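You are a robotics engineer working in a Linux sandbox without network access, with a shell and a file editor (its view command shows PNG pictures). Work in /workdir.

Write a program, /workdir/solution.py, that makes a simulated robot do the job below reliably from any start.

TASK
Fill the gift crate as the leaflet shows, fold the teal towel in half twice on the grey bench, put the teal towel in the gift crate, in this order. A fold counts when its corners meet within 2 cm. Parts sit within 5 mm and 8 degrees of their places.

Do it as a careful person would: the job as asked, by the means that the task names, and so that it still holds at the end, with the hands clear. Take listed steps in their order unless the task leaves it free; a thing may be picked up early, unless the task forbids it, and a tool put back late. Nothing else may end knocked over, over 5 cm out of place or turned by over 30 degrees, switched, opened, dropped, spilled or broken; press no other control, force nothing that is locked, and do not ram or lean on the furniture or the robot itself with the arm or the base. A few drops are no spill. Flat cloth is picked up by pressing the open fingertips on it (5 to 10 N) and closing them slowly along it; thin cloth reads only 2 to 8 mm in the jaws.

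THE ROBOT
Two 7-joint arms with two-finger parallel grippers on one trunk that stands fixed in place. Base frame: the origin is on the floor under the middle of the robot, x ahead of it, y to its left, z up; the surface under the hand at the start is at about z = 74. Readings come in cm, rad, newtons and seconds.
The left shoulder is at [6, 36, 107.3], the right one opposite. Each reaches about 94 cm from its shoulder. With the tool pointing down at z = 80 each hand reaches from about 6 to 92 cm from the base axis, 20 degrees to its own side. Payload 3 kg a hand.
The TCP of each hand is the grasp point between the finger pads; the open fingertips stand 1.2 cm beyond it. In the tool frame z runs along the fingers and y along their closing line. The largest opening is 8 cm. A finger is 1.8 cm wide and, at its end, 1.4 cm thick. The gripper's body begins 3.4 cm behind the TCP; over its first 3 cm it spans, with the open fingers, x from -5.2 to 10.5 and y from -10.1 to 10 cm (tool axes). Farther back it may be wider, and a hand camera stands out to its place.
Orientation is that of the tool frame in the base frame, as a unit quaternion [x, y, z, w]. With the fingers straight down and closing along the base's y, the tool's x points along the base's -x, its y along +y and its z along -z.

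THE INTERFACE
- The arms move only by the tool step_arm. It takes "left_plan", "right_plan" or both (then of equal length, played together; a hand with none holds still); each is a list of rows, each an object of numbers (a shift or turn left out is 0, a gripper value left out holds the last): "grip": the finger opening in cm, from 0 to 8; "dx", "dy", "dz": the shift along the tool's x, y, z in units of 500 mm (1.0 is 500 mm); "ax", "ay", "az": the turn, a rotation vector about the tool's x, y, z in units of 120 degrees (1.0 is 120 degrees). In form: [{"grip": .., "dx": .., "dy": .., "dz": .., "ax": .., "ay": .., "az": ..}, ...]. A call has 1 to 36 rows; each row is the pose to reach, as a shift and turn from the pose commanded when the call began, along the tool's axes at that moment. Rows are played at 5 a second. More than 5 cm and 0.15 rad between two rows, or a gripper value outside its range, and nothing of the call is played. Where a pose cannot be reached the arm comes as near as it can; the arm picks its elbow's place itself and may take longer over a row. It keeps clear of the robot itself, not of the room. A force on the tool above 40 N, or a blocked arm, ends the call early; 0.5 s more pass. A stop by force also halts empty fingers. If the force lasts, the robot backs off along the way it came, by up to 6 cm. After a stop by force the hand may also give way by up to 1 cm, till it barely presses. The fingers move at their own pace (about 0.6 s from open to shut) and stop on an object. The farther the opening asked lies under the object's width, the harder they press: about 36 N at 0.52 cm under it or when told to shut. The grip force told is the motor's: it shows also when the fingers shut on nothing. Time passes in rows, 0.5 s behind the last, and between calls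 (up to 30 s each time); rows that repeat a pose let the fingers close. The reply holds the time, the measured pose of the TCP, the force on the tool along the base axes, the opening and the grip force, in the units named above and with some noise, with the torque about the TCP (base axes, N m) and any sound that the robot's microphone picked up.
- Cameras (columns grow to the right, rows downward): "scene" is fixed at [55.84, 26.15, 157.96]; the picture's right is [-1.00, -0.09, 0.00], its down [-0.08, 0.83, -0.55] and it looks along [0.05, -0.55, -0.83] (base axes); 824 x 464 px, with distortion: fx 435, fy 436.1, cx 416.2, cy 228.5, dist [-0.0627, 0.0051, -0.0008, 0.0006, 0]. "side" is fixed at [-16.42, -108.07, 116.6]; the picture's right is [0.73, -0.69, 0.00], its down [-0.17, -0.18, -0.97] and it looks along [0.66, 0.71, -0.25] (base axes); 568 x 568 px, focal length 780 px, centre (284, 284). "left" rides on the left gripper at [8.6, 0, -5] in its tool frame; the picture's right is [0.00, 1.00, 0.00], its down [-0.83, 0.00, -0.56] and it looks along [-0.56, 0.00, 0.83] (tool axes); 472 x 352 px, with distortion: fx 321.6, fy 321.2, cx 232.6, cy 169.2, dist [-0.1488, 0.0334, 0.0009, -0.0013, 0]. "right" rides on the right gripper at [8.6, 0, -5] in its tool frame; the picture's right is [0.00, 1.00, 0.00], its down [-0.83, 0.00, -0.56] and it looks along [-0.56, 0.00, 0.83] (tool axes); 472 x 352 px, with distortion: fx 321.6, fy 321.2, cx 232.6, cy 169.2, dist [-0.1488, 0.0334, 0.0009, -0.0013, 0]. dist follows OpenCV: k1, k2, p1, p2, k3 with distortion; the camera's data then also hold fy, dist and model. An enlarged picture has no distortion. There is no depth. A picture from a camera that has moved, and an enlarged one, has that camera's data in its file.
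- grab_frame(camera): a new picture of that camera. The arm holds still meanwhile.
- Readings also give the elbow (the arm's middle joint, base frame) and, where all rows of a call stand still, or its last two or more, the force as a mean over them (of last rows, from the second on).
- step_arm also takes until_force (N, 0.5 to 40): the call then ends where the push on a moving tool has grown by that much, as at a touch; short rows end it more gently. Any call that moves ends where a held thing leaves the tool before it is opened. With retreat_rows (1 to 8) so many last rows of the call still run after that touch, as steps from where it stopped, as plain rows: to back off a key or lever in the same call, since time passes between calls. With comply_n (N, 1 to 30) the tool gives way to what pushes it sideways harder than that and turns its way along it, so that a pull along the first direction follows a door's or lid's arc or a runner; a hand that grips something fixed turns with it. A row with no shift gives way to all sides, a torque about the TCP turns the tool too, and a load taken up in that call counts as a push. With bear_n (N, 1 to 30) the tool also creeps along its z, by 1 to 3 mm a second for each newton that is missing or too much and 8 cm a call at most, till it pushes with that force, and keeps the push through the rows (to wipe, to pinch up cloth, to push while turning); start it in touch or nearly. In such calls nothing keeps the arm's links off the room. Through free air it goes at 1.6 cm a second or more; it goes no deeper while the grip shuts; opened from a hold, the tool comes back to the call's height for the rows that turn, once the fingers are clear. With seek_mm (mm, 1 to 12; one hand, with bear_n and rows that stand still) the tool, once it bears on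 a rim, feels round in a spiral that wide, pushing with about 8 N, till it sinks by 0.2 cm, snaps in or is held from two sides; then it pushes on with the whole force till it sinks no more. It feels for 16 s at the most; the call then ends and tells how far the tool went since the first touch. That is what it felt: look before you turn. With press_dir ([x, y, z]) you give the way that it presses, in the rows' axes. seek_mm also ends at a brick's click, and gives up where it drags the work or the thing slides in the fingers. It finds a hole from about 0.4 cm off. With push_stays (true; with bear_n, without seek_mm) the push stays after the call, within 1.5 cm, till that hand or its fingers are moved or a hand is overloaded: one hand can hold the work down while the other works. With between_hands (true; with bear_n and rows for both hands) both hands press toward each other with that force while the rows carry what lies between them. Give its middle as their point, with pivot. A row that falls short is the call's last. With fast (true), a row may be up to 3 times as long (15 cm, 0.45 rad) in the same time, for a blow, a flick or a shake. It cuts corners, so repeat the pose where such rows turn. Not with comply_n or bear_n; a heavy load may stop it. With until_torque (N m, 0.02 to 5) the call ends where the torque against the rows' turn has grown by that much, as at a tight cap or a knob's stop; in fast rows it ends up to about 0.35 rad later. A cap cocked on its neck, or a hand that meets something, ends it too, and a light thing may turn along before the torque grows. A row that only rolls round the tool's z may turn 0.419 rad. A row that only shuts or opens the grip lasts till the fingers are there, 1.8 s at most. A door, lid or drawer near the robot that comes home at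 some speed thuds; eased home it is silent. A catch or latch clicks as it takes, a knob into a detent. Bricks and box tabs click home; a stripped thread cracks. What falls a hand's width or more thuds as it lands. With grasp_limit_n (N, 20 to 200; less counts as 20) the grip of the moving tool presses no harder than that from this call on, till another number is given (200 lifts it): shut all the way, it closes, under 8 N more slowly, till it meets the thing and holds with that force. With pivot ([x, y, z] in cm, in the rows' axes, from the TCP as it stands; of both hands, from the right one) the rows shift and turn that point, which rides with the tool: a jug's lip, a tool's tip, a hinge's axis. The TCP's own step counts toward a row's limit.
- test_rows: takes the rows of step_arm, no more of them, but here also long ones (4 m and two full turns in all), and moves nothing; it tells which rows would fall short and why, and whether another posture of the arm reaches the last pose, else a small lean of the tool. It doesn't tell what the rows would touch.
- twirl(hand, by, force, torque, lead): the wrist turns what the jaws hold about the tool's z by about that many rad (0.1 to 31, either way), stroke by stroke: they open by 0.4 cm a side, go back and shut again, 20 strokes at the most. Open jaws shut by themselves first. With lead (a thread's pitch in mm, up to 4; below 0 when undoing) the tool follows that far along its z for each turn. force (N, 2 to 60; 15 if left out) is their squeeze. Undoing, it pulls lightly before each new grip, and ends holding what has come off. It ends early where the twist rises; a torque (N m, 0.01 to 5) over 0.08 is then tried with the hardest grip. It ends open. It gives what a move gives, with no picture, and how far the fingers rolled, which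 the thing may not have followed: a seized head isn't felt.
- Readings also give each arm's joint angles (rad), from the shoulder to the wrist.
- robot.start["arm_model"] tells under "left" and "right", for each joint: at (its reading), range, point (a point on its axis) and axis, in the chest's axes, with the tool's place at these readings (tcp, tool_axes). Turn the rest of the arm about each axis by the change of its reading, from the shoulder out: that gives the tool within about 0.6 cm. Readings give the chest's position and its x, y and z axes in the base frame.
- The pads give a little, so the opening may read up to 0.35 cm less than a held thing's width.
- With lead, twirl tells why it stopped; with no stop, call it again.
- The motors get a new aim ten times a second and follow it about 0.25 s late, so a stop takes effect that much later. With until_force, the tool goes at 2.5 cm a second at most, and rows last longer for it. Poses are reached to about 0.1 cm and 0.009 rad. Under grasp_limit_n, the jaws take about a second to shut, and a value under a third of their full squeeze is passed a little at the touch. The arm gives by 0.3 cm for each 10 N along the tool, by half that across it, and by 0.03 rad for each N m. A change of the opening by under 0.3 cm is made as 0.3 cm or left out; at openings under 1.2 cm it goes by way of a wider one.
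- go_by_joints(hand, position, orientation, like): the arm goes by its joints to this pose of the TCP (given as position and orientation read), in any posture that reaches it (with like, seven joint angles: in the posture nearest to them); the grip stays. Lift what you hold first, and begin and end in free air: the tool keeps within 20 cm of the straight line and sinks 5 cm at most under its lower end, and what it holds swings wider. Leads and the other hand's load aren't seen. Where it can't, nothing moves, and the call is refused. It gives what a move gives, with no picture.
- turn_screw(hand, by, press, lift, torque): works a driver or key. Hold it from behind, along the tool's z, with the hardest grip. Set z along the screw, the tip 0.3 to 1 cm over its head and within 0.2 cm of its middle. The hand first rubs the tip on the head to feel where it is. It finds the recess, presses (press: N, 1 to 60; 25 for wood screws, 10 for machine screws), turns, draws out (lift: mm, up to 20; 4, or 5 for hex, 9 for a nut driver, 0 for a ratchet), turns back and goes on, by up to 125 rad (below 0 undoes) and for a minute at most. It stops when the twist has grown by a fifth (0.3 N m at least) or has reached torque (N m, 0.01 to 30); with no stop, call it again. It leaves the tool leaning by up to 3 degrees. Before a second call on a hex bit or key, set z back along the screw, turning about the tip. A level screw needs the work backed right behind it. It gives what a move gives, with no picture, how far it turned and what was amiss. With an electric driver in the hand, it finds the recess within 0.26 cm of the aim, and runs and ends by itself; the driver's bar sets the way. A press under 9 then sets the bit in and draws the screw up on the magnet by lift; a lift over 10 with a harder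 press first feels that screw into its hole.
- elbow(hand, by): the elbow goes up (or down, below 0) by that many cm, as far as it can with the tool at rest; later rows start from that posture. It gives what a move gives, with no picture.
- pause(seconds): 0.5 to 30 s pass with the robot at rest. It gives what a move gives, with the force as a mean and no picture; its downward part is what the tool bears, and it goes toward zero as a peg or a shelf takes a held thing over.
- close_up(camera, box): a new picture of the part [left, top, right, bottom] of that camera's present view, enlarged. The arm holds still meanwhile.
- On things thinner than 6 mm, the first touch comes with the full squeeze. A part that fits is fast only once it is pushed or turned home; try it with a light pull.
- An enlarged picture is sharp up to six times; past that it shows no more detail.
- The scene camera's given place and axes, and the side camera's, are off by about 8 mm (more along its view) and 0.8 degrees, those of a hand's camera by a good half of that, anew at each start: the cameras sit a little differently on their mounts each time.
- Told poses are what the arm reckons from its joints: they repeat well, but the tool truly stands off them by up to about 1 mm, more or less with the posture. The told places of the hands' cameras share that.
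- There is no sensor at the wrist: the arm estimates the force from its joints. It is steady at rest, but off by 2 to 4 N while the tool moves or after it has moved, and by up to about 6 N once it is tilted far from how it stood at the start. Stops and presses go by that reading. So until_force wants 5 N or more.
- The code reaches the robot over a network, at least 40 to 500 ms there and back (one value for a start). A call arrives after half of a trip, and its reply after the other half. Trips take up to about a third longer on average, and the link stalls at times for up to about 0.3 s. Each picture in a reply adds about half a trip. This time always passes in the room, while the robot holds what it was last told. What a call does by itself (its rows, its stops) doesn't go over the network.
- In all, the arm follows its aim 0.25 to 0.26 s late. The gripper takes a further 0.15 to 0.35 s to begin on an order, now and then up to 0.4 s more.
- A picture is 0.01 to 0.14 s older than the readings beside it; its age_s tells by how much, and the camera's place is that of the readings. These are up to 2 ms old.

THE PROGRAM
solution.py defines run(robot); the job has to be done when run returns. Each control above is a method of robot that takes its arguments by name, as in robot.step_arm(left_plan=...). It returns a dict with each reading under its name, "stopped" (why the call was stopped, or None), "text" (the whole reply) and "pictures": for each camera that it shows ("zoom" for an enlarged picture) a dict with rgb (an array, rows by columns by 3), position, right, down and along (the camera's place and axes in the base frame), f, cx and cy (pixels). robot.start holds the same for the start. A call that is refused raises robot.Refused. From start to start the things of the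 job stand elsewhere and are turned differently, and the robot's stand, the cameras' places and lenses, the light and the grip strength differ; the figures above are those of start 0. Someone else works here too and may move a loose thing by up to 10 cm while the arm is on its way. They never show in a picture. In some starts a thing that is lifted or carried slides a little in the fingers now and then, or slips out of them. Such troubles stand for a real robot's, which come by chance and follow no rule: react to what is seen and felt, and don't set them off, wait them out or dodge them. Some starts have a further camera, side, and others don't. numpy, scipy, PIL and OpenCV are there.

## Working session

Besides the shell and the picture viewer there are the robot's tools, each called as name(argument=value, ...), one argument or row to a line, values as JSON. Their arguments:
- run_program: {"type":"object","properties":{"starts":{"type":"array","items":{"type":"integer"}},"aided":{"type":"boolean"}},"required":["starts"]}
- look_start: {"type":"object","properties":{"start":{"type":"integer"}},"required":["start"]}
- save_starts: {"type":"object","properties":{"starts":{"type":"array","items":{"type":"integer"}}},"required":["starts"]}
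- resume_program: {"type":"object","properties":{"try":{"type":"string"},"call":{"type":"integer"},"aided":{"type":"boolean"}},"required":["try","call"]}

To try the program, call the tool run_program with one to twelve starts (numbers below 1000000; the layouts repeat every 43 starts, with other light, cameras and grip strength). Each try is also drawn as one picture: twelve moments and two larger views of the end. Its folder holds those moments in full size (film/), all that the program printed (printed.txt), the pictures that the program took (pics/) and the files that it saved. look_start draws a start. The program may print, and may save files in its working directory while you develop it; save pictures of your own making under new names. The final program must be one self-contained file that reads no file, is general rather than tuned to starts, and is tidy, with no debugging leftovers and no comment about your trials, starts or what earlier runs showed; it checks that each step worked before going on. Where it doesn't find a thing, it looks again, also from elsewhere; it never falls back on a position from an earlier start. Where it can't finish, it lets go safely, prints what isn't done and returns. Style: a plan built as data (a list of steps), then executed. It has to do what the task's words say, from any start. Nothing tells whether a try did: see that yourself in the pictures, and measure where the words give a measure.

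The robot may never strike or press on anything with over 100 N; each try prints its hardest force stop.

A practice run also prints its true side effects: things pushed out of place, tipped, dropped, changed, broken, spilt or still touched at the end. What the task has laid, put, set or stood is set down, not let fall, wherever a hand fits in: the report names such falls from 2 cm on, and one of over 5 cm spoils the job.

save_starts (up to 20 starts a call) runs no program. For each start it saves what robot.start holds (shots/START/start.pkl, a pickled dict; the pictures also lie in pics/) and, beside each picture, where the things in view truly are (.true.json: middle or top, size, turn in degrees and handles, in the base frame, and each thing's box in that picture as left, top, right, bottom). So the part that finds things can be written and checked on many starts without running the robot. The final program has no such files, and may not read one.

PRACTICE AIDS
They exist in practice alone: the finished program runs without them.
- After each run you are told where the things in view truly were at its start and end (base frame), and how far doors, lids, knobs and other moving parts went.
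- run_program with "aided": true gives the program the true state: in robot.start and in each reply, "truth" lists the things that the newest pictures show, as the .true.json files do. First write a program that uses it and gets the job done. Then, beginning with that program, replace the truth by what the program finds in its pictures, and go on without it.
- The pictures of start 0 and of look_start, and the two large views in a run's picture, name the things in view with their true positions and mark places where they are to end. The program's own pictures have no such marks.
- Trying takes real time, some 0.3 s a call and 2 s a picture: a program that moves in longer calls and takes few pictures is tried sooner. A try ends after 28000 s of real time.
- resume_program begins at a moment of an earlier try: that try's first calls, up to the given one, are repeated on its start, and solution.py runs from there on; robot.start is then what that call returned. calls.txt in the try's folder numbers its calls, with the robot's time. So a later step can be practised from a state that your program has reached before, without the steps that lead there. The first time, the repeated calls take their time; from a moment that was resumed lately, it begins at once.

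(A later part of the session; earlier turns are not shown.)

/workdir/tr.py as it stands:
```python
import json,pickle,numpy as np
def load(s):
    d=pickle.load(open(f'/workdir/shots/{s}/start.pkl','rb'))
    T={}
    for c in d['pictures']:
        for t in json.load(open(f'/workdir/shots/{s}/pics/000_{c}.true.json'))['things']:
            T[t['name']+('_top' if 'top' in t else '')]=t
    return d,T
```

```bash
cd /workdir && cat mk.sh; cat mock.py | head -150
```

```text
#!/bin/bash
# mk.sh LINES start...
n=$1; shift
for s in "$@"; do (mkdir -p /tmp/m$s/v; cd /tmp/m$s; OMP_NUM_THREADS=1 timeout 550 python /workdir/mock.py $s 2>&1 | grep -v cloth | tail -n 3 | cut -c1-200; grep -v -e 'sheet err' -e RESULT -e stock -e sight trace.txt | cut -d' ' -f2- | sed 's/open.*//' | cut -c1-130 | head -$n )  > /tmp/m$s.out & done; wait
for s in "$@"; do echo == $s; cat /tmp/m$s.out; done
"""Kinematic mock: python mock.py start [drop spec]"""
import sys,time,numpy as np,cv2,pickle
import solution as S
from solution import *
from ds import true_bodies,NAMES
from tr import load
COL={'red':(170,40,40),'pink':(200,130,170),'purple':(90,50,150),'blue':(50,110,170),'green':(25,95,55),'insert':(75,105,78),'yellow':(190,175,60),'cap':(190,170,115),'wood':(180,145,100),'orange':(190,100,45),'white':(215,215,215),'black':(35,35,35),'holder':(105,105,108),'bench':(165,165,165),'hand':(45,45,45),'teal':(50,150,150)}
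class Mock:
    class Refused(Exception): pass
    def __init__(s,n,falls={}):
        st,T=load(n); s.start=st; s.B=true_bodies(T); s.falls=dict(falls); s.t=0; s.held=None; s.calls=0; s.pics=[]
        A=Arms(s); s.P={h:A.pose(h) for h in HANDS}; s.W={h:8. for h in HANDS}; s.pic0=st['pictures']['left']; s.rng=np.random.default_rng(n)
        c=np.array(T['teal towel']['centre'][:2]); s.cloth=c+np.array([[-4,11],[-7,2],[-5,-6],[-1,-9],[4,-4],[10,-8],[12,-6],[6,3]]); s.stage=0; s.nip={}; s.pin={}
    def reply(s,stopped=None,text=''):
        s.calls+=1; r=dict(stopped=stopped,text=text,time=s.t,pictures={})
        for h in HANDS: r.update({h+'_position':s.P[h][:3,3].tolist(),h+'_orientation':Rotation.from_matrix(s.P[h][:3,:3]).as_quat().tolist(),h+'_width':s.W[h],h+'_wrist_force':(unit((s.P[other(h)]-s.P[h])[:3,3])*max(0,length((s.P['left']-s.P['right'])[:3,3])-25.3)*3*(len(s.nip)==2)).tolist(),h+'_elbow':0,h+'_joint angles':[0]*7})
        return r
    def goal(s,base,row): return base@pose(np.array([row.get(k,0) for k in('dx','dy','dz')])*50,spin(np.array([row.get(k,0) for k in('ax','ay','az')])*np.radians(120)))
    def test_rows(s,**k):
        for h in HANDS:
            for row in k.get(h+'_plan',[]):
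                assert len(k[h+'_plan'])<=36,len(k[h+'_plan'])
                if spare_reach(h,s.goal(s.P[h],row))<0: return {'rows that would fall short':1,'text':''}
        return {}
    def go_by_joints(s,**k): raise s.Refused('no')
    def elbow(s,**k): raise s.Refused('no')
    def pause(s,seconds): return s.reply()
    def step_arm(s,**k):
        for h in HANDS:
            base=s.P[h]; rows=k.get(h+'_plan',[]); assert len(rows)<=36
            for row in rows:
                g=s.goal(base,row); d=invert(s.P[h])@g; s.t+=.2
                assert length(d[:3,3])<5 and length(spin_vector(d[:3,:3]))<.15,(length(d[:3,3]),length(spin_vector(d[:3,:3])))
                if spare_reach(h,g)<0: return s.reply(None,'out of reach')
                if h in s.nip and g[2,3]>83: s.before=np.mean([s.P[q][:2,3] for q in s.nip if q==h],0); s.before=s.before-(s.before-np.mean([s.P[q][:2,3] for q in s.nip],0))@np.outer(unit(g[:2,0]),unit(g[:2,0]))
                if k.get('bear_n')==7: s.cloth=apply(g@invert(s.P[h]),np.c_[s.cloth,np.full(len(s.cloth),74.)])[:,:2]
                s.P[h]=g
                if 'grip' in row:
                    w=row['grip']
                    if h in s.nip:
                        if w>1: del s.nip[h]; s.last=getattr(s,'last',{}); s.last[h]=g[:2,3]; s.let=True
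                        else: w=s.W[h]
                    elif w<.1 and g[2,3]<78.5 and cv2.pointPolygonTest(s.cloth.astype(np.float32),tuple(g[:2,3].astype(float)),True)>-3: s.nip[h]=1; s.pin[h]=g[:2,3]; w=[.5,.5,.5,.9,1.5][min(s.stage,4)]; s.last={}
                    s.low=getattr(s,'low',{})
                    if s.held and s.held[0]==h:
                        if w>s.W[h]: s.release()
                        else: w=s.W[h]
                    elif w<.1:
                        for n in PARTS:
                            b=s.B[n]; y=np.arange(-4,4,.02); m=max((b.distance(apply(g,np.c_[y*0+x,y,y*0+z]))<0).sum() for x in np.arange(-.88,.9,.22) for z in(-.5,.3,1.18))*.02
                            if m and b.distance(g[:3,3])<1.6: s.held=(h,b,invert(g)@b.pose); w=m; s.t0=s.t
                    s.W[h]=w
                pts=apply(g,hand_skin(round(s.W[h],1)))
                for b in s.B.values():
                    if b.distance(g[:3,3])<15 and not(s.held and b is s.held[1]) and b.distance(pts).min()<-.1: print('   HIT hand',b.name,round(b.distance(pts).min(),2))
                if s.held and s.held[0]==h:
                    b=s.held[1]; b.pose=g@s.held[2]
                    if s.falls.get(b.name) and s.t-s.t0>2: s.fall(b); s.W[h]=0; return s.reply('the held thing left the tool')
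                    if k.get('until_force'):
                        c=s.B['gift crate']; seat=c.pose@pose(PARTS[b.name].seat); low=apply(b.pose,skin_of(b.name)[0])[:,2].min()
                        floor=seat[2,3] if length((seat-b.pose)[:2,3])<.5 else 74.6 if c.distance(np.append(b.pose[:2,3],74.3))<0 else 74
                        if low<floor: s.P[h]=shifted(g,UP*(floor-low)); b.pose=s.P[h]@s.held[2]; return s.reply('force')
        if getattr(s,'let',0) and not s.nip:
            s.let=False; s.before=getattr(s,'before',np.zeros(2)); s.stage+=1; L=list(s.last.values()); m=np.mean(L,0); h=list(s.last)[0]; y=unit(s.P[h][:2,1]); d=y*np.sign(y@(m-s.before)); n=normal_of(d)
            deep,wide,off=[(22,29.7,0),(29.7,29.7,0),(13.8,29.7,0),(15.5,13.8,0),(15.5,13.8,0)][min(s.stage,5)-1]
            s.cloth=np.array([m+d*a+n*b for a,b in((4.5,wide/2),(4.5,-wide/2),(4.5-deep,-wide/2),(4.5-deep,wide/2))]); print('   cloth',s.stage,s.cloth.mean(0),'t %.0f'%s.t)
        s.t+=.6; return s.reply()
    def fall(s,b):
        s.held=None; x,y,z,yaw,tilt,roll=s.falls.pop(b.name); R=about('z',yaw)@about('y',tilt)@about('z',roll)
        b.pose=pose(apply(s.B['gift crate'].pose,(x,y,0)),R)@pose(-UP*b.height/2); b.pose[2,3]+=74+z-apply(b.pose,skin_of(b.name)[0])[:,2].min(); print('   FALL',b.name)
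    def release(s):
        b=s.held[1]; s.held=None; seat=s.B['gift crate'].pose@pose(PARTS[b.name].seat); e=invert(seat)@b.pose
        print('   release',b.name,e[:3,3].round(2),'tilt %.1f'%tilt_of(e),'t %.0f'%s.t)
        if length(e[:2,3])<.5: b.pose=standing(seat[:3,3],seat[2,3],yaw_of(b.pose))
    def close_up(s,camera,box):
        k=472/(box[2]-box[0]); r=s.grab_frame(camera,dict(f=s.pic0['f']*k,fy=s.pic0['f']*k,cx=(s.pic0['cx']-box[0])*k,cy=(s.pic0['cy']-box[1])*k,dist=np.zeros(5))); r['pictures']={'zoom':r['pictures'][camera]}; return r
    def grab_frame(s,camera,p=None):
        g=s.P[camera]; R=g[:3,:3]; p=p or {k:s.pic0[k] for k in('f','fy','cx','cy','dist')}
        p.update(position=apply(g,LENS),right=R[:,1],down=R@unit([-.83,0,-.56]),along=R@unit([-.56,0,.83]),rgb=np.full((352,472,3),128,np.uint8))
        v=View(p,Camera(),g,s.W[camera]); px=np.stack(np.meshgrid(np.arange(472),np.arange(352)),-1).reshape(-1,2); rays=v.rays(px); B=list(s.B.values())
        d,c,o=cast(B+[make_hand(s.W[camera],g,.01)],v.position,rays); im=np.zeros((len(c),3))
        for n in np.unique(c): im[c==n]=COL[n]
        X=v.position+rays*d[:,None]
        for i,b in enumerate(B):
            m=np.flatnonzero(o==i); L=apply(invert(b.pose),X[m])
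            if not len(m): continue
            im[m]*=(.8+.2*(b.distance(X[m]+UP*.05)>.03))[:,None]
            for r in b.rims:
                q=np.abs(L-r.centre); ins=((np.hypot(q[:,0],q[:,1])<r.half[0]) if r.round else (q[:,:2]<r.half[:2]).all(1))&(q[:,2]<.3); im[m[ins]]*=.7
            if b.name in SEAM: im[m[L[:,2]>b.height-SEAM[b.name]]]+=12
            elif b.name in PARTS and not b.round: im[m[(L[:,2]>b.height*.55)&(L[:,2]<b.height*.9)&(np.sin(L[:,1]*9)>.5)&(abs(L[:,1])<2.2)]]*=.4
        Y=v.on_level(px,74.3+.5*(s.stage>2))[:,:2]; M=cv2.fillPoly(np.zeros((3000,3000),np.uint8),[np.round((s.cloth+(0,70))*20).astype(np.int32)],1); q=np.clip(np.round((Y+(0,70))*20).astype(int),0,2999); im[(M[q[:,1],q[:,0]]>0)&((c=='bench')|((c=='wood')&(X[:,2]<74.7)))]=(80,150,158)
        p['rgb']=np.clip(cv2.GaussianBlur(im.reshape(352,472,3),(0,0),.6)+s.rng.normal(size=(352,472,3))*2,0,255).astype(np.uint8); s.pics.append(p['rgb'])
        r=s.reply(); r['pictures']={camera:p}; del r['time']; return r
if __name__=='__main__':
    np.set_printoptions(suppress=True,precision=2,linewidth=170)
    m=Mock(int(sys.argv[1]),eval(sys.argv[2]) if len(sys.argv)>2 else {}); t0=time.time()
    old=S.plan_move
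    def pm(w,rl,p,*a):
        t=time.time(); mv=r=old(w,rl,p,*a)
        if mv.hold is not None:
            f=lambda F:'tw%d l%d'%(twist(w.packer,F@mv.hold),np.degrees(np.arccos(-(F@mv.hold)[2,2])))
            print(p.name[:8],'c%.1f w%.1f'%(mv.cost,mv.width),'tcp',(mv.hold[:3,3]-UP*p.height),f(mv.start),f(mv.goal),'direct' if mv.direct else 'REST','dz%.1f'%(mv.goal[2,3]-w.seat(p)[2,3]),'%.1fs'%(time.time()-t))
        return r
    S.plan_move=pm
    try: S.run(m)
    finally: print('calls',m.calls,'pics',len(m.pics),'%.0fs'%(time.time()-t0)); cv2.imwrite('v/m.png',np.hstack(m.pics[-3:])[...,::-1])
```

```bash
cd /workdir && cat src/e_pack.py
```

```text
# ---------------------------------------------------------------- planning grasps

Grip = namedtuple("Grip", "width holds costs")                  # holds: tool poses in the part's frame
Station = namedtuple("Station", "frames costs extra_opening")   # poses that the part may have
Move = namedtuple("Move", "cost width hold start goal direct", defaults=[None] * 5)
PICK_PLAY, RELEASE_PLAY = 1.2, 0.7          # how much wider than the part the fingers open
DROPS = (0.0, 0.4, 0.8, 1.15)               # where the fingers do not fit, the pocket guides the last bit
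MOST_LEAN = 62.0


class Relief:
    """The heights of the things on the bench, widened by several margins."""

    CELL, SPAN, MARGINS = 0.15, 51.0, (1, 3, 6, 40)

    def __init__(self, world, but, aside=-12):
        bodies, centre = [*world.bodies(but), world.leaflet()], apply(world.bench(), (0, aside, 0))
        self.corner = centre[:2] - self.SPAN
        steps = np.arange(0, 2 * self.SPAN, self.CELL)
        grid = np.stack(np.meshgrid(steps, steps, [BENCH_Z], indexing="ij"), -1).reshape(-1, 3) + (*self.corner, 0)
        eye = np.append(centre[:2], 1e5)
        rays = unit(grid - eye)
        heights = (eye[2] + cast(bodies, eye, rays)[0] * rays[:, 2]).reshape(len(steps), -1).astype(np.float32)
        kernels = [cv2.getStructuringElement(cv2.MORPH_ELLIPSE, (2 * m + 1, 2 * m + 1)) for m in self.MARGINS]
        self.maps = np.array([cv2.dilate(heights, kernel) for kernel in kernels])

    def gaps(self, points, margin):
        """How high the points are above the map with this number."""
        cells = np.clip((points[..., :2] - self.corner) / self.CELL + 0.5, 0, self.maps.shape[1] - 1).astype(np.int32)
        return points[..., 2] - self.maps[margin][cells[..., 0], cells[..., 1]]

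    def crowding(self, tools, opening):
        """The cost of how near the hand comes to things at the tool poses."""
        skin = hand_skin(opening)
        points, finger = apply_each(tools, skin), skin[:, 2] > -3.39
        near = self.gaps(points, 1)
        blocked = np.minimum(self.gaps(points[:, finger], 0).min(1), near[:, ~finger].min(1)) < -0.02
        return np.where(blocked, np.inf, 1.0 * (near.min(1) < 0.25) + 0.4 * (self.gaps(points, 2).min(1) < 0.55))


def faces_of(part):
    """The pairs of faces that the pads can press: frame (closing along y), width, half sizes, cost."""
    (thick, wide, _), tall = part.half, part.height / 2
    if len(part.solids) > 1:
        return [(pose(UP * 3.3), 3.2, 0.25, 3.1, 0.0), (pose(UP * 8.0), 2.2, 0.25, 0.8, 0.3)]
    middle = pose(UP * tall)
    if part.round:
        faces, end = [(middle, 2 * wide, 0.25, tall, 0.0)], (0.8 * wide, 0.8 * wide)
    else:
        faces, end = [(middle, 2 * wide, thick, tall, 0.25 * (thick > 0.5)),
                      (middle @ pose(axes=about("z", 90)), 2 * thick, wide, tall, 1.0 * (thick < 0.5))], (thick, wide)
    if part.height < 7:
        faces += [(middle @ pose(axes=about("x", way)), part.height, *end, 0.0) for way in (-90, 90)]
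    return faces


@lru_cache(None)
def grips_of(name):
    """All ways to have the part between the pads; deep holds with much contact are cheap."""
    pad = np.array(list(product(np.linspace(-0.9, 0.9, 13), [0], np.linspace(-0.8, TIP, 14))))
    grips = []
    for frame, width, across, along, cost in faces_of(Body(name, PARTS[name].solids)):
        sideways = [u * side for u in (0.35, 0.7, 1.05, 1.35, 2.0) for side in (-1, 1) if u < across + 1.25]
        holds, costs = [], []
        for pitch, u in product(range(-180, 180, 9), [0.0, *sideways]):
            ring = np.array([pose((u, 0, v), tool_axes(0, pitch)) for v in np.arange(along + 0.3, -along - 0.4, -0.3)])
            x, _, z = np.moveaxis(apply_each(ring, pad), -1, 0)
            touch = (np.abs(x) <= across) & (np.abs(z) <= along)
            depth = np.minimum(along - np.where(touch, z, 9).min(1), along + np.where(touch, z, -9).max(1))
            contact = touch.mean(1) / min(1, across / 0.9)
            firm = (contact > 0.08) & (depth > min(0.9, along))
            if PARTS[name].solids[0].round:
                beside = np.abs(z) <= along
                firm &= (np.where(beside, x, 9).min(1) < -0.5) & (np.where(beside, x, -9).max(1) > 0.5)
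            total = cost + 0.5 * np.maximum(3 - depth, 0) ** 2 + 0.15 * np.maximum(4.3 - depth, 0) + 0.4 * abs(u)
            holds.append(frame @ ring[firm])
            costs.append((total + 3 * np.maximum(0.6 - contact, 0))[firm])
        grips.append(Grip(width, np.vstack(holds), np.concatenate(costs)))
    return grips


def posture_costs(world, relief, tools):
    """The cost of leaning, twisting and stretching the arm for the tool poses."""
    hand, costs = world.packer, np.full(tools.shape[:-2], np.inf)
    usable = (-tools[..., 2, 2] > np.cos(np.radians(MOST_LEAN))) & (np.abs(tools[..., 2, 1]) < 0.4)
    tools = tools[usable]
    lean = np.degrees(np.arccos(np.clip(-tools[:, 2, 2], -1, 1)))
    spare = np.minimum(spare_reach(hand, tools), spare_reach(hand, pose(UP * 9) @ tools))
    cost = (lean / 55) ** 2 + lean / 120 + (twist(hand, tools) / 150) ** 2 + np.maximum(2 - spare, 0) / 3
    cost += 5 * np.abs(tools[:, 2, 1])
    for miss in world.misses:
        off = np.abs(tools - miss)
        cost += 2.0 * (off[:, :3, :3].max((1, 2)) < 0.25) * (off[:, :3, 3].max(1) < 2.5)
    costs[usable] = np.where((spare > 0.6) & (relief.gaps(wrist(hand, tools), 3) > 7.5), cost, np.inf)
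    return costs


def cheapest_move(world, relief, part, grips, stations):
    """The hold that serves all the stations best, with the part's pose at the first and the last."""
    best, shape = Move(np.inf), part.at(np.eye(4))
    sway = max(length(station.frames[0, :2, 2]) for station in stations)
    for grip in grips:
        level = np.all([np.abs(grip.holds[:, :3, 1] @ s.frames[:, 2, :3].T).min(1) < 0.4 for s in stations], axis=0)
        holds = grip.holds[level]
        prices = grip.costs[level] + 0.4 * sway * np.abs(holds[:, 2, 3] - part.height / 2)
        tables = [posture_costs(world, relief, s.frames @ holds[:, None]) + s.costs for s in stations]
        bounds = prices + sum(table.min(1) for table in tables)
        skin = hand_skin(grip.width + 0.55)
        skin = skin[(np.abs(skin[:, 1]) < 5) & (skin[:, 2] > -11)]
        order = np.argsort(bounds)
        for batch in np.array_split(order, len(order) // 16 + 1):
            batch = batch[bounds[batch] < best.cost - 0.02]
            if not len(batch):
                break
            fits = shape.distance(apply_each(holds[batch], skin)).min(1) > 0.25
            totals, choices = np.where(fits | (len(stations) == 1 == len(holds)), prices[batch], np.inf), []
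            for station, table in zip(stations, tables):
                costs = table[batch]
                row, column = np.nonzero(costs + totals[:, None] < best.cost)
                opening = min(8.0, grip.width + station.extra_opening)
                costs[row, column] += relief.crowding(station.frames[column] @ holds[batch][row], opening)
                totals = totals + costs.min(1)
                choices.append(station.frames[costs.argmin(1)])
            k = totals.argmin()
            if totals[k] < best.cost:
                best = Move(totals[k], grip.width, holds[batch][k], choices[0][k], choices[-1][k])
    return best


def like_poses(part, frame):
    """The poses in which the part looks the same."""
    if part.round and 1 < tilt_of(frame) < 179:
        level = unit(np.cross(UP, frame[:3, 2]))
        frame = pose(frame[:3, 3], np.column_stack([np.cross(level, frame[:3, 2]), level, frame[:3, 2]]))
    return [frame @ pose(axes=about("z", turn)) for turn in range(0, 360, 15 if part.round else 180)]


def resting_places(world, relief, part):
    """Free spots where the part can be set down and taken anew: standing, and lying with room to lean over it."""
    bench = world.bench()
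    spots = [apply(bench, (x, y, 0)) for x, y in product((-12, -7, -2, 3), (-48, -42, -36, -30, -24, -18, 18))]
    spots = [spot for spot in spots if relief.gaps(spot, 3) > -0.1]
    spots.sort(key=lambda spot: length(spot - part.middle) + 30 * (apply(invert(bench), spot)[1] > 0))
    bay = apply(world.crate.pose, (*BAY.mean(0), CRATE_FLOOR))
    upright = [(standing(spot, spot[2], yaw_of(world.crate.pose) + turn), 1.5)
               for spot, turn in product([*spots[:2], bay], range(0, 360, 30)) if relief.gaps(spot, 3) > -0.1]
    ways = [(spot, azimuth(world.packer, spot) + turn) for spot, turn in product(spots, (-40, 40, -20, 20, -60, 60))]
    retakes = np.array([pose(spot + (*2 * heading(way), 2.3), tool_axes(way, -48)) for spot, way in ways])
    room = posture_costs(world, relief, retakes) + relief.crowding(retakes, 7.0) if ways else []
    lying = []
    for (spot, way), side in product([way for way, cost in zip(ways, room) if cost < 2.5][:12], range(4)):
        axes = about("z", way) @ about("y", 90) @ about("z", 90 * side)
        if part.half[0] > 0.5 or side % 2 == 0:
            lying.append((pose(spot + UP * part.half[side % 2], axes) @ pose(-UP * part.height / 2),
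                          9 + abs(abs(way - azimuth(world.packer, spot)) - 40) / 20))
    return [Station(np.array([frame for frame, _ in places]),
                    np.array([cost + length(frame[:3, 3] - part.middle) / 40 for frame, cost in places]), PICK_PLAY)
            for places in (upright, lying) if places]


def plan_move(world, relief, part, held=None, may_seat=True):
    """The part's next move: straight into its place, or to a spot where it can be taken better.

    If it is held already, held is its grip.
    """
    grips = [held] if held else grips_of(part.name)
    here = [] if held else [Station(np.array(like_poses(part, part.pose)), 0.0, PICK_PLAY)]
    seats = like_poses(part, world.seat(part))
    there = Station(np.array([shifted(seat, UP * drop) for drop in DROPS for seat in seats]),
                    1.5 * np.repeat(DROPS, len(seats)), RELEASE_PLAY)
    move = cheapest_move(world, relief, part, grips * may_seat, [*here, there])._replace(direct=True)
    if move.cost > 3:
        last_move = min(cheapest_move(world, relief, part, grips_of(part.name), [there]).cost, 20)
        for spots in resting_places(world, relief, part):
            spots = spots._replace(costs=spots.costs + last_move)
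            if move.cost > spots.costs.min() + 0.3:
                detour = cheapest_move(world, relief, part, grips, [*here, spots])._replace(direct=False)
                move = min(move, detour, key=lambda option: option.cost)
    return move


def low_route(world, relief, part, hold, goal):
    """Tool poses that take the held part to above the goal: low, yet clear even if it slides to the fingertips."""
    hand, start = world.packer, world.arms.pose(world.packer)
    load = apply(invert(hold), skin_of(part.name)[0])
    sag = np.clip(TIP - load[:, 2].min(), 2.2, 4.0)
    count = max(2, row_count(hand, start, goal, 1.5, ROW_TURN))
    straight = np.array([start, *between(hand, start, goal, count)])
    way = np.append((goal - start)[:2, 3], 0)
    routes = []
    for bulge in (0, -0.2, 0.2, -0.4, 0.4):
        tools = straight.copy()
        tools[:, :3, 3] += np.outer(np.sin(np.linspace(0, np.pi, count + 1)), np.cross(UP, way)) * bulge
        tools[:, 2, 3] += np.maximum(sag - relief.gaps(apply_each(tools, load), 2).min(1),
                                     1.0 - relief.gaps(apply_each(tools, hand_skin(8.0)), 2).min(1))
        z = np.maximum.reduce([np.pad(tools[:, 2, 3], 1, "edge")[k:k + count + 1] for k in range(3)])
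        tools[:, 2, 3] = np.minimum(np.maximum.accumulate(z), np.maximum.accumulate(z[::-1])[::-1])
        short = np.maximum(0.5 - spare_reach(hand, tools).min(), 0)
        routes.append((tools[:, 2, 3].mean() + 4 * abs(bulge) + 50 * short, tools))
    tools = min(routes, key=lambda route: route[0])[1]
    return [*tools[:-1:2], tools[-1]]


# ---------------------------------------------------------------- filling the crate

LOOK_HEIGHT = 8.0                           # above the grasp, where the part is in mid picture
POCKET_DEPTH = 2.2


def likeliest(world, part, view, frames):
    """The pose, among many, whose colours the picture bears out best."""
    frames = np.array(frames)
    return frames[Evidence(view, part, world.bodies(part)).score(frames[:, :3, :3], frames[:, :3, 3])[0].argmax()]


def best_fit(world, part, view, starts, weights, pivot=None):
    """Aligns the part from several poses, of which the first is favoured; returns the merit and the pose."""
    fits, others = [], world.bodies(part)
    evidence = Evidence(view, part, others)
    for start in starts:
        fitted = part.at(start)
        share = align(fitted, [view], others, weights, (1.0, 0.5, 0.3, 0.2), pivot=pivot)
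        (colours,), (cover,) = evidence.score(fitted.pose[None, :3, :3], fitted.pose[None, :3, 3])
        fits.append((share + 0.3 * colours / max(cover, 1e-6) - 0.06 * bool(fits), fitted.pose))
    return max(fits, key=lambda fit: fit[0])


def pick_up(world, part, move):
    """Takes the part; returns its hold, or None."""
    arms, hand = world.arms, world.packer
    opening, part.pose = min(8.0, move.width + PICK_PLAY), move.start
    tools = [part.pose @ move.hold, move.goal @ move.hold]
    if not arms.travel(hand, shifted(tools[0], UP * LOOK_HEIGHT), opening):
        world.misses.append(tools[0])
        return None
    just_found, world.just_found = world.just_found is part, None
    if not world.confirm(part, [world.look(hand)]) and not just_found:
        world.locate(part)
        return None
    tools[0] = part.pose @ move.hold
    way = [tools[0], shifted(tools[0], UP * 6), shifted(tools[1], UP * 6), tools[1]]
    for tool, frames in zip(tools, (way[:1], way)):
        if not arms.can_reach({hand: frames}):
            world.misses.append(tool)
            return None
    back = unit(UP - tools[0][2, 1] * tools[0][:3, 1])
    if not arms.move(hand, shifted(tools[0], back * 5)):
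        arms.move(hand, tools[0], shift=1.0, until_force=10)
    if length((arms.pose(hand) - tools[0])[:3, 3]) < 0.5:
        arms.grip(hand, 0)
        if abs(arms.width(hand) - move.width) < 0.5:
            return invert(part.pose) @ pose(arms.pose(hand)[:3, 3], tools[0][:3, :3])
    world.misses.append(tools[0])
    let_go(world, opening)
    world.locate(part)
    return None


def let_go(world, opening):
    arms, hand = world.arms, world.packer
    tool = arms.pose(hand)
    back = unit(UP - tool[2, 1] * tool[:3, 1])
    arms.grip(hand, min(8.0, opening))
    arms.move(hand, shifted(tool, back * 3), shifted(tool, back * 3 + UP * 6), shift=2.0)


def measure_hold(world, part, hold, view):
    """The hold after the part may have slid or tipped in the fingers."""
    tool = world.arms.pose(world.packer)
    if len(part.solids) > 1 and world.arms.width(world.packer) < 2.6 and hold[2, 3] < 7.4:
        hold = pose(UP * 8.2, hold[:3, :3])             # the bottle now hangs by its cap
    expected, axes = tool @ invert(hold), np.kron(np.eye(2), tool[:3, :3])

    def tipped(pitch, roll, slide):
        return tool @ pose(axes=about("y", pitch) @ about("x", roll)) @ invert(tool) @ shifted(expected, -UP * slide)

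    def weights(*spread):
        return axes @ np.diag(np.array(spread) ** -2.0) @ axes.T

    slid = [tipped(0, 0, slide) for slide in (0, 0.8, 1.6, 2.4, 3.2)]
    merit, frame = best_fit(world, part, view, slid, weights(0.2, 0.05, 0.4, 0.01, 0.02, 0.005), tool[:3, 3])
    guess = likeliest(world, part, view, [tipped(*change) for change in product(
        range(-24, 25, 6), range(-15, 16, 5), np.arange(0, 3.3, 0.4))])
    starts = [guess] + [tipped(pitch, roll, 0.6) for pitch, roll in ((0, 0), (-12, 0), (12, 0), (0, -9), (0, 9))]
    loose = best_fit(world, part, view, starts, weights(0.3, 0.15, 0.6, 0.08, 0.08, 0.01), tool[:3, 3])
    if loose[0] > max(merit + 0.08, 0.6):
        merit, frame = loose
    part.pose = frame if merit > 0.5 else expected
    return invert(part.pose) @ tool


def bring(world, relief, part, move, hold):
    """Carries the part to its goal and lowers it there. Returns the move as made, or None if the part is lost."""
    arms, hand, tries = world.arms, world.packer, 0

    def landing():
        goal = move.goal
        if move.direct:
            goal = min(like_poses(part, world.seat(part)), key=lambda seat: length((seat - move.goal)[:3, 0]))
        return goal @ hold

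    def held():
        part.pose = arms.pose(hand) @ invert(hold)
        return arms.width(hand) > min(move.width - 1.3, 1.5)

    for _ in range(6):
        route = low_route(world, relief, part, hold, landing())
        route.append(at_height(landing(), max(route[-1][2, 3], landing()[2, 3] + 2.3 + POCKET_DEPTH * move.direct)))
        rise = min(route[0][2, 3], arms.pose(hand)[2, 3] + 4)
        stopped = arms.move(hand, at_height(arms.pose(hand), rise), shift=1.5) or arms.move(hand, *route, shift=3.2)
        if not held():
            return None
        view, planned = world.look(hand), move.hold
        hold = measure_hold(world, part, hold, view)
        replan = np.abs(hold - planned)[:3, :3].max() > 0.1 or length((hold - planned)[:3, 3]) > 1.0 or tries == 2
        if move.direct and not stopped and not world.follow_crate([view]) and not tries:
            world.relocate_crate(hand, part)
            relief, replan, tries = Relief(world, part), True, 1
        if replan:
            grip = Grip(round(arms.width(hand) + 0.1, 1), hold[None], np.zeros(1))
            change = plan_move(world, relief, part, grip, tries < 2)
            move, tries = (move._replace(hold=hold) if change.hold is None else change), tries + (tries == 2)
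        if replan or stopped:
            continue
        drop = (move.goal[2, 3] - world.seat(part)[2, 3]) * move.direct
        arms.move(hand, at_height(landing(), arms.pose(hand)[2, 3]))
        arms.move(hand, shifted(landing(), UP * (drop if drop > 0.1 else -1.0)), shift=0.5, until_force=8)
        if held() and move.direct and 1.45 < arms.pose(hand)[2, 3] - landing()[2, 3] < 2.6:
            arms.call("step_arm", **{hand + "_plan": [{}] * 3}, bear_n=10, seek_mm=4,
                      press_dir=(-arms.pose(hand)[2, :3]).tolist())
        if not held():
            return None
        if not move.direct or arms.pose(hand)[2, 3] - landing()[2, 3] < 1.45:
            return move
        tries += 1
    arms.move(hand, shifted(arms.pose(hand), -UP * 8), shift=0.5, until_force=8)
    return None


def came_to_rest(world, part, move):
    """Looks whether the part that was just let go stays where it was put."""
    view = world.look(world.packer)
    part.pose = world.seat(part) if move.direct else move.goal
    if move.direct:
        higher = likeliest(world, part, view, [shifted(part.pose, UP * z) for z in np.arange(0, 3, 0.2)])
        _, frame = best_fit(world, part, view, [part.pose, higher], freedom(part.pose, 0.1, 0.4, turn=0.05))
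        if frame[2, 3] > part.pose[2, 3] + 0.6:
            return False
    if not world.confirm(part, [view]):
        return False
    world.note(part)
    return move.direct == (part.name in world.packed)


def pack(world, name):
    """Moves the part until it is seen in its place."""
    part, world.misses = world.parts[name], []
    for _ in range(12):
        if name in world.packed:
            return
        relief = Relief(world, part)
        move = plan_move(world, relief, part)
        if move.hold is None:
            world.locate(part)
            continue
        hold = pick_up(world, part, move)
        if hold is not None:
            made = bring(world, relief, part, move, hold)
            let_go(world, move.width + (PICK_PLAY if made and not made.direct else RELEASE_PLAY))
            if not made or not came_to_rest(world, part, made):
                world.locate(part)
    raise Failed(f"the {name} cannot be brought into its place")


def check_packing(world):
    """Looks at the filled crate from three sides and puts right what does not sit in its place."""
    for _ in range(3):
        views = world.look_around(world.packer, apply(world.crate.pose, (10, 0, 4)), 30, (-65, 0, 65), -10)
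        if not world.follow_crate(views):
            world.relocate_crate(world.packer)
            continue
        for part in world.parts.values():
            seen = part.at(part.pose)
            if world.settle(seen, views) < 0.35 or not world.is_seated(seen):
                world.locate(part)
        if len(world.packed) == len(PARTS):
            return
        for name in PARTS:
            pack(world, name)
    raise Failed("the parts do not all sit in their places")
```

```bash
cd /workdir && cat /tmp/m0.out | head -90; cat /tmp/m17.out | head -40; cat dev/hook.py dev/towel.py
```

```text
Trouble: the lip balm cannot be brought into its place.
Not done: check the filled crate; choose a place for folding; spread the towel; fold the towel in half; fold it in half again; push the towel to the crate's side; check that its corners meet; put the 
calls 297 pics 102 239s
gift card c0.2 w6.0 [ 0.35  0.   -3.  ] tw6 l0 tw-12 l0 direct dz0.0
  hold changed [-0.35  0.09  0.46] 1 deg tilt 1
  STOP ['bring'] force ([80.75436536304366, -25.08828329158758, 82.82499635837345], 0, [-0.0, 0.0, 0.0])
hand crea c4.4 w4.4 [0.35 0.   0.  ] tw-1 l0 tw7 l0 direct dz1.2
lotion bo c1.9 w3.2 [ 0.  0. -3.] tw-28 l18 tw18 l18 direct dz0.0
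  hold changed [-0.33 -0.01  0.44] 0 deg tilt 0
  STOP ['bring'] force ([76.51486480566945, -26.297006888887665, 80.81134714373454], 0, [-0.0, 0.0, 0.0])
body wash c1.9 w3.2 [ 0.  0. -3.] tw-5 l9 tw-75 l9 direct dz0.0
  hold changed [-0.28  0.    0.49] 0 deg tilt 0
  STOP ['bring'] force ([76.60702766960333, -21.81211801479878, 80.80921521340329], 0, [-0.0, 0.0, 0.0])
shampoo b c1.3 w3.2 [ 0.  0. -3.] tw0 l0 tw70 l0 direct dz0.0
  hold changed [-0.23 -0.    0.48] 0 deg tilt 0
  STOP ['bring'] force ([76.89544099974164, -16.741250404547905, 80.80812854171062], 0, [-0.0, 0.0, 0.0])
nail brus c1.6 w2.0 [ 0.    0.35 -0.9 ] tw-11 l0 tw81 l0 direct dz0.0
  hold changed [-0.01 -0.15  0.5 ] 0 deg tilt 0
  STOP ['bring'] force ([69.90120446687327, -31.122412895605734, 79.30818919753351], 0, [-0.0, 0.0, 0.0])
lip balm c0.3 w1.9 [ 0.   0.  -1.8] tw52 l0 tw0 l0 direct dz0.0
  STOP ['bring'] force ([70.67747380574171, -22.68679376872714, 79.80253174066002], 0, [-0.0, 0.0, 0.0])
scent rol c0.5 w1.9 [ 0.35  0.   -1.5 ] tw0 l0 tw47 l0 direct dz0.0
  STOP ['bring'] force ([70.51025971214919, -25.92915687231374, 81.5011079909778], 0, [-0.0, 0.0, 0.0])
soap cart c2.6 w2.2 [ 0.   0.  -0.6] tw-81 l0 tw69 l0 direct dz0.4
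  hold changed [-0.   -0.03  0.52] 0 deg tilt 0
  LOCATED gift card crate xy [16.45  0.14  7.9 ] axis [ 0. -0.  1.] tilt 0  LOG 42
  LOCATED hand crea crate xy [12.34 -7.42  3.8 ] axis [ 0. -0.  1.] tilt 0  LOG 45
  LOCATED lotion bo crate xy [12.35 -1.82  6.  ] axis [ 0. -0.  1.] tilt 0  LOG 48
  LOCATED body wash crate xy [12.35  3.31  6.  ] axis [ 0. -0.  1.] tilt 0  LOG 51
  LOCATED lip balm crate xy [6.39 1.82 4.9 ] axis [-0.  0. -1.] tilt 180  LOG 54
gift card c0.2 w6.0 [ 0.35  0.   -3.  ] tw-13 l0 tw-12 l0 direct dz0.0
  hold changed [-0.35 -0.08  0.45] 1 deg tilt 1
  STOP ['bring'] force ([80.74533256171864, -25.285720231501987, 82.82629916491226], 0, [-0.0, 0.0, 0.0])
hand crea c6.6 w4.4 [0.35 0.   0.3 ] tw67 l0 tw67 l0 direct dz0.8
lotion bo c2.3 w3.2 [-0.35  0.   -3.  ] tw28 l9 tw33 l9 direct dz0.0
  hold changed [-0.3   0.01  0.49] 0 deg tilt 0
  STOP ['bring'] force ([76.00836698505415, -26.794811479497, 80.81476881037032], 0, [-0.0, 0.0, 0.0])
body wash c2.4 w3.2 [ 0.   0.  -2.7] tw-63 l9 tw-59 l9 direct dz0.0
  hold changed [-0.27 -0.01  0.48] 0 deg tilt 0
  STOP ['bring'] force ([76.61077284497246, -21.735786633809617, 81.10749591819], 0, [-0.0, 0.0, 0.0])
  LOCATED lip balm crate xy [6.39 1.81 4.9 ] axis [-0.  0. -1.] tilt 180  LOG 69
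  LOCATED lip balm crate xy [6.39 1.82 4.9 ] axis [-0.  0. -1.] tilt 180  LOG 72
  LOCATED lip balm crate xy [6.39 1.82 4.9 ] axis [-0.  0. -1.] tilt 180  LOG 75
  LOCATED lip balm crate xy [6.39 1.82 4.9 ] axis [-0.  0. -1.] tilt 180  LOG 78
  LOCATED lip balm crate xy [6.39 1.82 4.9 ] axis [-0.  0. -1.] tilt 180  LOG 81
  LOCATED lip balm crate xy [6.39 1.82 4.9 ] axis [-0.  0. -1.] tilt 180  LOG 84
  LOCATED lip balm crate xy [6.39 1.82 4.9 ] axis [-0.  0. -1.] tilt 180  LOG 87
  LOCATED lip balm crate xy [6.39 1.82 4.9 ] axis [-0.  0. -1.] tilt 180  LOG 90
  LOCATED lip balm crate xy [6.39 1.82 4.9 ] axis [-0.  0. -1.] tilt 180  LOG 93
  LOCATED lip balm crate xy [6.39 1.82 4.9 ] axis [-0.  0. -1.] tilt 180  LOG 96
  LOCATED lip balm crate xy [6.39 1.81 4.9 ] axis [-0.  0. -1.] tilt 180  LOG 99
  LOCATED lip balm crate xy [6.39 1.82 4.9 ] axis [-0.  0. -1.] tilt 180  LOG 102
end
Trouble: the hand cream jar cannot be brought into its place.
Not done: check the filled crate; choose a place for folding; spread the towel; fold the towel in half; fold it in half again; push the towel to the crate's side; check that its corners meet; put the 
calls 246 pics 88 222s
gift card c4.0 w6.0 [ 0.   0.  -0.9] tw25 l18 tw-12 l18 REST dz-2.2
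  LOCATED gift card crate xy [ 12.71 -21.11   5.5 ] axis [0. 0. 1.] tilt 0  LOG 13
  not picked
gift card c3.2 w6.0 [-0.35  0.   -0.3 ] tw2 l27 tw-8 l27 direct dz0.0
  hold changed [-0.39  0.01  0.38] 0 deg tilt 0
  STOP ['bring'] force ([91.26844904476499, -18.336022817194372, 85.5040501180504], 0, [-0.0, 0.0, 0.0])
hand crea c5.5 w4.4 [0.  0.  0.3] tw3 l17 tw-3 l18 direct dz1.2
lotion bo c1.9 w3.2 [ 0.  0. -3.] tw-32 l18 tw22 l18 direct dz0.0
  hold changed [-0.32 -0.    0.45] 0 deg tilt 0
  STOP ['bring'] force ([87.58139186085616, -19.883611735234904, 80.81177179663447], 0, [-0.0, 0.0, 0.0])
body wash c2.9 w3.2 [-0.7  0.  -3.3] tw-91 l18 tw-41 l18 direct dz0.0
  hold changed [-0.34  0.    0.45] 0 deg tilt 0
  STOP ['bring'] force ([86.68682641469917, -14.927660811022296, 80.51348997894398], 0, [-0.0, 0.0, 0.0])
shampoo b c3.9 w3.2 [-0.7  0.  -3.3] tw3 l27 tw-44 l27 direct dz0.0
  hold changed [-0.36 -0.    0.43] 0 deg tilt 0
  STOP ['bring'] force ([86.47270594464274, -10.12483941516583, 80.50889198905847], 0, [-0.0, 0.0, 0.0])
nail brus c1.5 w2.0 [ 0.   0.  -0.9] tw31 l0 tw85 l0 direct dz0.0
  hold changed [ 0.   -0.12  0.5 ] 0 deg tilt 0
  STOP ['bring'] force ([81.66744667444023, -25.80007051892805, 79.30919039739979], 0, [-0.0, 0.0, 0.0])
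lip balm c0.2 w1.9 [ 0.   0.  -1.8] tw-3 l0 tw4 l0 direct dz0.0
  STOP ['bring'] force ([81.36370426481402, -16.978954757716583, 79.80128407579714], 0, [-0.0, 0.0, 0.0])
scent rol c0.6 w1.9 [ 0.   0.  -1.5] tw7 l9 tw51 l9 direct dz0.0
  STOP ['bring'] force ([81.46456670645706, -20.47382030078408, 81.50257138873359], 0, [-0.0, 0.0, 0.0])
soap cart c2.9 w2.2 [ 0.   0.  -0.6] tw-86 l0 tw74 l0 direct dz0.4
  hold changed [-0.   -0.03  0.51] 0 deg tilt 0
  LOCATED hand crea crate xy [12.29 -7.42  3.8 ] axis [ 0. -0.  1.] tilt 0  LOG 46
  LOCATED lip balm crate xy [6.32 1.82 4.9 ] axis [-0.  0. -1.] tilt 180  LOG 49
  LOCATED scent rol crate xy [ 6.33 -1.98  5.6 ] axis [-0.  0. -1.] tilt 180  LOG 52
  LOCATED hand crea crate xy [12.28 -7.41  3.8 ] axis [ 0. -0.  1.] tilt 0  LOG 55
  LOCATED hand crea crate xy [12.28 -7.41  3.8 ] axis [ 0. -0.  1.] tilt 0  LOG 58
  LOCATED hand crea crate xy [12.28 -7.41  3.8 ] axis [0. 0. 1.] tilt 0  LOG 61
  LOCATED hand crea crate xy [12.28 -7.41  3.8 ] axis [0. 0. 1.] tilt 0  LOG 64
  LOCATED hand crea crate xy [12.28 -7.41  3.8 ] axis [0. 0. 1.] tilt 0  LOG 67
  LOCATED hand crea crate xy [12.28 -7.41  3.8 ] axis [0. 0. 1.] tilt 0  LOG 70
  LOCATED hand crea crate xy [12.28 -7.41  3.8 ] axis [-0. -0. -1.] tilt 180  LOG 73
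  LOCATED hand crea crate xy [12.28 -7.41  3.8 ] axis [0. 0. 1.] tilt 0  LOG 76
  LOCATED hand crea crate xy [12.28 -7.41  3.8 ] axis [0. 0. 1.] tilt 0  LOG 79


# ---- dev hook
import pickle,time,traceback
np.set_printoptions(suppress=True,precision=2,linewidth=170)
NAMES={'gift card':'gift card','hand cream jar':'hand cream jar','lotion bottle':'small lotion bottle','body wash bottle':'small body wash bottle','shampoo bottle':'small shampoo bottle','nail brush carton':'nail brush carton','scent roller':'scent roller','lip balm':'lip balm','soap carton':'guest soap carton','gift crate':'gift crate','holder':'toiletries holder'}
TR=[];QL=[];LOG=[];TRUTH={};CTX={'t':0,'n':0,'tag':[]}
def say(*a): TR.append('%d|%.0f '%(CTX['n'],CTX['t'])+' '.join(str(x) for x in a))
def _wrap(owner,name,after=None,tag=True):
    g=globals(); old=getattr(owner,name) if owner else g[name]
    def new(*a,**k):
        if tag: CTX['tag'].append(name)
        try: r=old(*a,**k)
        finally:
            if tag: CTX['tag'].pop()
        if after: after(r,*a,**k)
        return r
    if owner: setattr(owner,name,new)
    else: g[name]=new
def _call(r,s,control,**k):
    CTX['n']+=1; CTX['t']=r.get('time',CTX['t'])
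    for t in r.get('truth') or []:
        if 'top' not in t: TRUTH[t['name']]=t
    if r.get('stopped') and 'as much' not in r['stopped']: say('  STOP',CTX['tag'][-1:],r['stopped'][:110],*[(r[h+'_position'],r[h+'_elbow'],r[h+'_wrist_force']) for h in HANDS if h+'_plan' in k and 'seek_mm' not in k and 'left the' not in r['stopped']])
    if control=='elbow': say('  elbow',k['hand'])
    for h in HANDS:
        q=r.get(h+'_joint angles')
        if q: QL.append((CTX['n'],CTX['tag'][-1:],control,h,q,r[h+'_elbow'],s.pose(h)))
        if q and abs(q[2]-CTX.get(h,0))>.2 and max(abs(q[2]),abs(CTX.get(h,0)))>.65: CTX[h]=q[2]; say('  q3',h,'%.1f'%q[2],CTX['tag'][-1:],control[:2],'ey%.0f'%r[h+'_elbow'][1],'tw%.0f'%twist(h,s.pose(h)))
    if 'out of reach' in r.get('text','') and control!='elbow': say('  SHORT',CTX['tag'][-1:])
    if 'seek_mm' in k: say('  SEEK',(r['stopped'] or '')[:80])
_wrap(Arms,'call',_call,False)
def _look(v,w,h): CTX['w']=w; LOG.append(dict(cam=h,tag='/'.join(CTX['tag']),pic=v.picture,T=dict(TRUTH),tool=v.tool,w=w.arms.width(h),t=CTX['t'],n=CTX['n'],mount=v.camera.mount.copy(),poses={b.name:b.pose.copy() for b in w.bodies()}))
_wrap(World,'look',_look,False)
def err(b):
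    t=TRUTH.get(NAMES[b.name])
    return 'err %s tilt %.0f/%.0f'%(b.middle-t['centre'],tilt_of(b.pose),t['tilt']) if t and b.pose is not None else 'tilt %.0f'%tilt_of(b.pose) if b.pose is not None else None
def _plan(mv,w,rl,p,held=None,may=True):
    if mv.hold is not None:
        f=lambda F:'tw%d l%d'%(twist(w.packer,F@mv.hold),np.degrees(np.arccos(min(1,-(F@mv.hold)[2,2]))))
        say(p.name[:9],'c%.1f w%.1f'%(mv.cost,mv.width),mv.hold[:3,3]-UP*p.height,f(mv.start),f(mv.goal),('direct' if mv.direct else 'REST')+' REPLAN'*bool(held),'dz%.1f'%(mv.goal[2,3]-w.seat(p)[2,3]))
_wrap(None,'plan_move',_plan)
_wrap(World,'locate',lambda r,w,p:say('  LOCATED',p.name[:9],'crate xy',apply(invert(w.crate.pose),p.middle),'axis',p.pose[:3,2]@w.crate.pose[:3,:3],err(p),'packed'*(p.name in w.packed),'LOG',len(LOG)))
_wrap(World,'relocate_crate',lambda r,w,h,l=None:say('  RELOCATED crate'))
_wrap(World,'confirm',lambda r,w,p,v:r or say('  unconfirmed',CTX['tag'][-1:],p.name[:9],err(p),'LOG',len(LOG)),False)
_wrap(World,'take_stock',lambda r,w:say('stock',w.packer,'worst',max((length(b.middle[:2]-TRUTH[NAMES[b.name]]['centre'][:2]),b.name) for b in w.bodies()) if TRUTH else ''))
_wrap(None,'measure_hold',lambda r,w,p,h,v:(length((r-h)[:3,3])>.4 or abs(r-h)[:3,:3].max()>.04) and say('  hold changed',(r-h)[:3,3],'%.0f deg'%(abs(r-h)[:3,:3].max()*57),err(p)))
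_wrap(None,'bring',lambda r,w,rl,p,mv,h:r or say('  LOST',p.name[:9],w.arms.width(w.packer)))
_wrap(None,'pick_up',lambda r,w,p,mv:r is None and say('  not picked'))
_cr=Arms.can_reach
def can_reach(s,goals):
    r=_cr(s,goals)
    if not r: say('  cannot',s.robot.test_rows(**{h+'_plan':s.rows(s.pose(h),p) for h,p in s.paths(goals,shift=40.,turn=1.2).items()})['text'][:130].replace('\n',' '))
    return r
Arms.can_reach=can_reach
#EXTRA
_run=run
def run(robot):
    for t in robot.start.get('truth') or []:
        if 'top' not in t: TRUTH[t['name']]=t
    try: _run(robot)
    except Exception: say(traceback.format_exc()); print(traceback.format_exc()[-300:])
    finally:
        say('end'); open('trace.txt','w').write('\n'.join(TR)+'\n'); pickle.dump(LOG,open('log.pkl','wb')); pickle.dump(QL,open('q.pkl','wb'))

# ---- towel hooks
def tw():
    t=TRUTH.get('teal towel')
    return (np.array(t['own_corners']),t['lies_open'],t['top_z']) if t else (np.zeros((4,3)),0,0)
def _see(r,w,layers=1,floor=0.):
    o=r[0]; C,op,top=tw(); LOG[-1].update(outline=o.points,layers=layers)
    say('see L%d'%layers,'area %.0f'%o.area,o.sides,'gap %.1f'%max(np.linalg.norm(o.points-c,axis=1).min() for c in o.corners),'open',op,'top',top,'LOG',len(LOG)-1)
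_wrap(None,'see_towel',_see)
ID={}
def REC(tag,*x): say('R',tag,*np.round(np.concatenate([np.ravel(v) for v in x]),2))
def axes(w,n,c):
    u=max((outward(c,k) for k in range(4)),key=lambda o:o@w.open_sides[n]); v=-normal_of(u); return np.c_[u,v*(np.sign(v@w.open_sides[1]) if n==2 else 1)]
def _spread(r,corner,*views):
    C=tw()[0]; h=np.linalg.norm((C[:,None]-C)[...,:2],axis=2).max(); say('SPREAD est %.2f true %.2f'%(r,h),'CR'*bool(corner[2,3]>74.1),[v is not None for v in views].count(False) or '','LOG',len(LOG)-1)
    LOG[-1].update(zooms=[v and (v.picture,v.tool,v.camera.mount.copy(),v.camera.grey) for v in views],corner=corner,L=ID.get('L'))
_wrap(None,'corner_spread',_spread)
def _sheet(r,w,layers,floor=0.):
    C,op,top=tw()
    if not TRUTH or layers==1 or 'top' not in ID: return
    if layers==2:
        A=axes(w,1,r.corners); A[:,1]*=np.sign(A[:,1]@w.skew); S=np.argsort(-C[:,:2]@A[:,1]); P=[sorted(p,key=lambda k:k in ID['top']) for p in (S[:2],S[2:])]
        REC('F1',*[(C[p[1],:2]-C[p[0],:2])@A for p in P],[C[p[1],2]-74 for p in P]); return
    S=C[ID['L']]; REC('CR' if floor else 'F2',np.linalg.norm((C[:,None]-C)[...,:2],axis=2).max(),(S[1:,:2]-S[0,:2])@axes(w,2,r.corners),S[:,2]-74-floor)
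_wrap(None,'see_sheet',_sheet)
_wrap(None,'pinch',lambda r,a,n,l,c=0:say('pinch',[(h,a.width(h),round(float(a.pose(h)[2,3]),2),int(p.roll),int(p.pitch),int(twist(h,p.pose()))) for h,p in n.items()]))
_wrap(None,'stretch',lambda r,a,n:say('stretch %.1f'%length(n['left'].tip-n['right'].tip),r and round(r,1)))
def _ch(r,w,rl,o,layers=1,tested=True):
    if not tested: return
    if not r: say('no option'); return
    d=r.details; n=r.strokes
    say('chose %.1f'%r.cost,tuple(d) if isinstance(d,Lay) else 'shove' if isinstance(d,Motion) else 'floor 0.6' if d is None and layers==4 else ('far %.0f'%bearing(d[1]) if np.ndim(d[1]) else 'floor %.1f'%d[1]) if isinstance(d,tuple) else d,[(h[0],s[0].side,int(s[-1].roll),int(s[-1].pitch),int(r.stops[h][-1].out)) for h,s in n.items()],
        'drag %.0f'%length(d[0].mean(0)-LOG[-1]['outline'].mean(0)-d[1]*7.4) if isinstance(d,tuple) and not isinstance(d,(Lay,Motion)) and np.ndim(d[1]) else '')
    LOG[-1].update(pins=[s[0].tip for s in n.values()])
_wrap(None,'choose',_ch)
_wrap(None,'shove',lambda r,w,o:say('  SHOVED %.0f/%.0f'%(r,o.details.turn),o.details.goal-o.details.pivot))
_wrap(Arms,'unwind',lambda r,a,h:a.is_wound(h) and say('  still wound',h),False)
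_wrap(None,'sight_edge',lambda r,v,s,e,l:say('  unseen edge LOG',len(LOG)) if r is None else say('sight',[round(float(r[h]@heading(s[h].out)),2) for h in s]))
_pin=pinch
def pinch(a,nips,layers,*k):
    if TRUTH and 'fold_towel' in CTX['tag']:
        C=tw()[0]; d=np.min([np.linalg.norm(C-n.tip,axis=1) for n in nips.values()],0); near=np.argsort(d)
        if layers==1: ID['top']=list(near[:2])
        else:
            f=lambda p:sorted(p,key=lambda k:k in ID['top']); ID['L']=f(near[2:])+f(near[:2])[::-1]; n,=nips.values(); u=-heading(n.yaw+90*n.side)
            ID['A']=np.c_[u,normal_of(u)*np.sign(normal_of(u)@CTX['w'].open_sides[1])]
    r=_pin(a,nips,layers,*k)
    return r
_wrap(None,'fold_towel')
PLAN=[s._replace(action=fold_towel) if s.action.__name__=='fold_towel' else s for s in PLAN]
def _noisy(f):
    def g(*a):
        try: return f(*a)
        except Spoiled as e: say('SPOILED',e); raise
    g.__name__=f.__name__; return g
PLAN=[s._replace(action=_noisy(s.action)) if s.action.__name__ in ('fold_towel','new','check_corners','stow_towel','check_towel','line_up_towel') else s for s in PLAN]
_wrap(None,'put_down',lambda r,w,h:say('  PUT DOWN'))
_wrap(None,'hover',lambda r,w,n:r or say('  no hover'))
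_wrap(None,'hang_and_lay',lambda r,*a:say('  hung'))
_wrap(None,'carry',lambda r,a,s,*k:r or say('  carry failed',[a.width(h) for h in s]))
def vary(w): pass
def _prep(w):
    vary(w)
    prepare_bench(w); s=invert(w.front)@w.site; say('site',s[:2,3],'%.0f'%yaw_of(s),'front',w.front[:2,3],'%.1f'%yaw_of(w.front),[c.calibrated for c in w.cameras.values()])
PLAN=[s._replace(action=_prep) if s.action is prepare_bench else s for s in PLAN]
```

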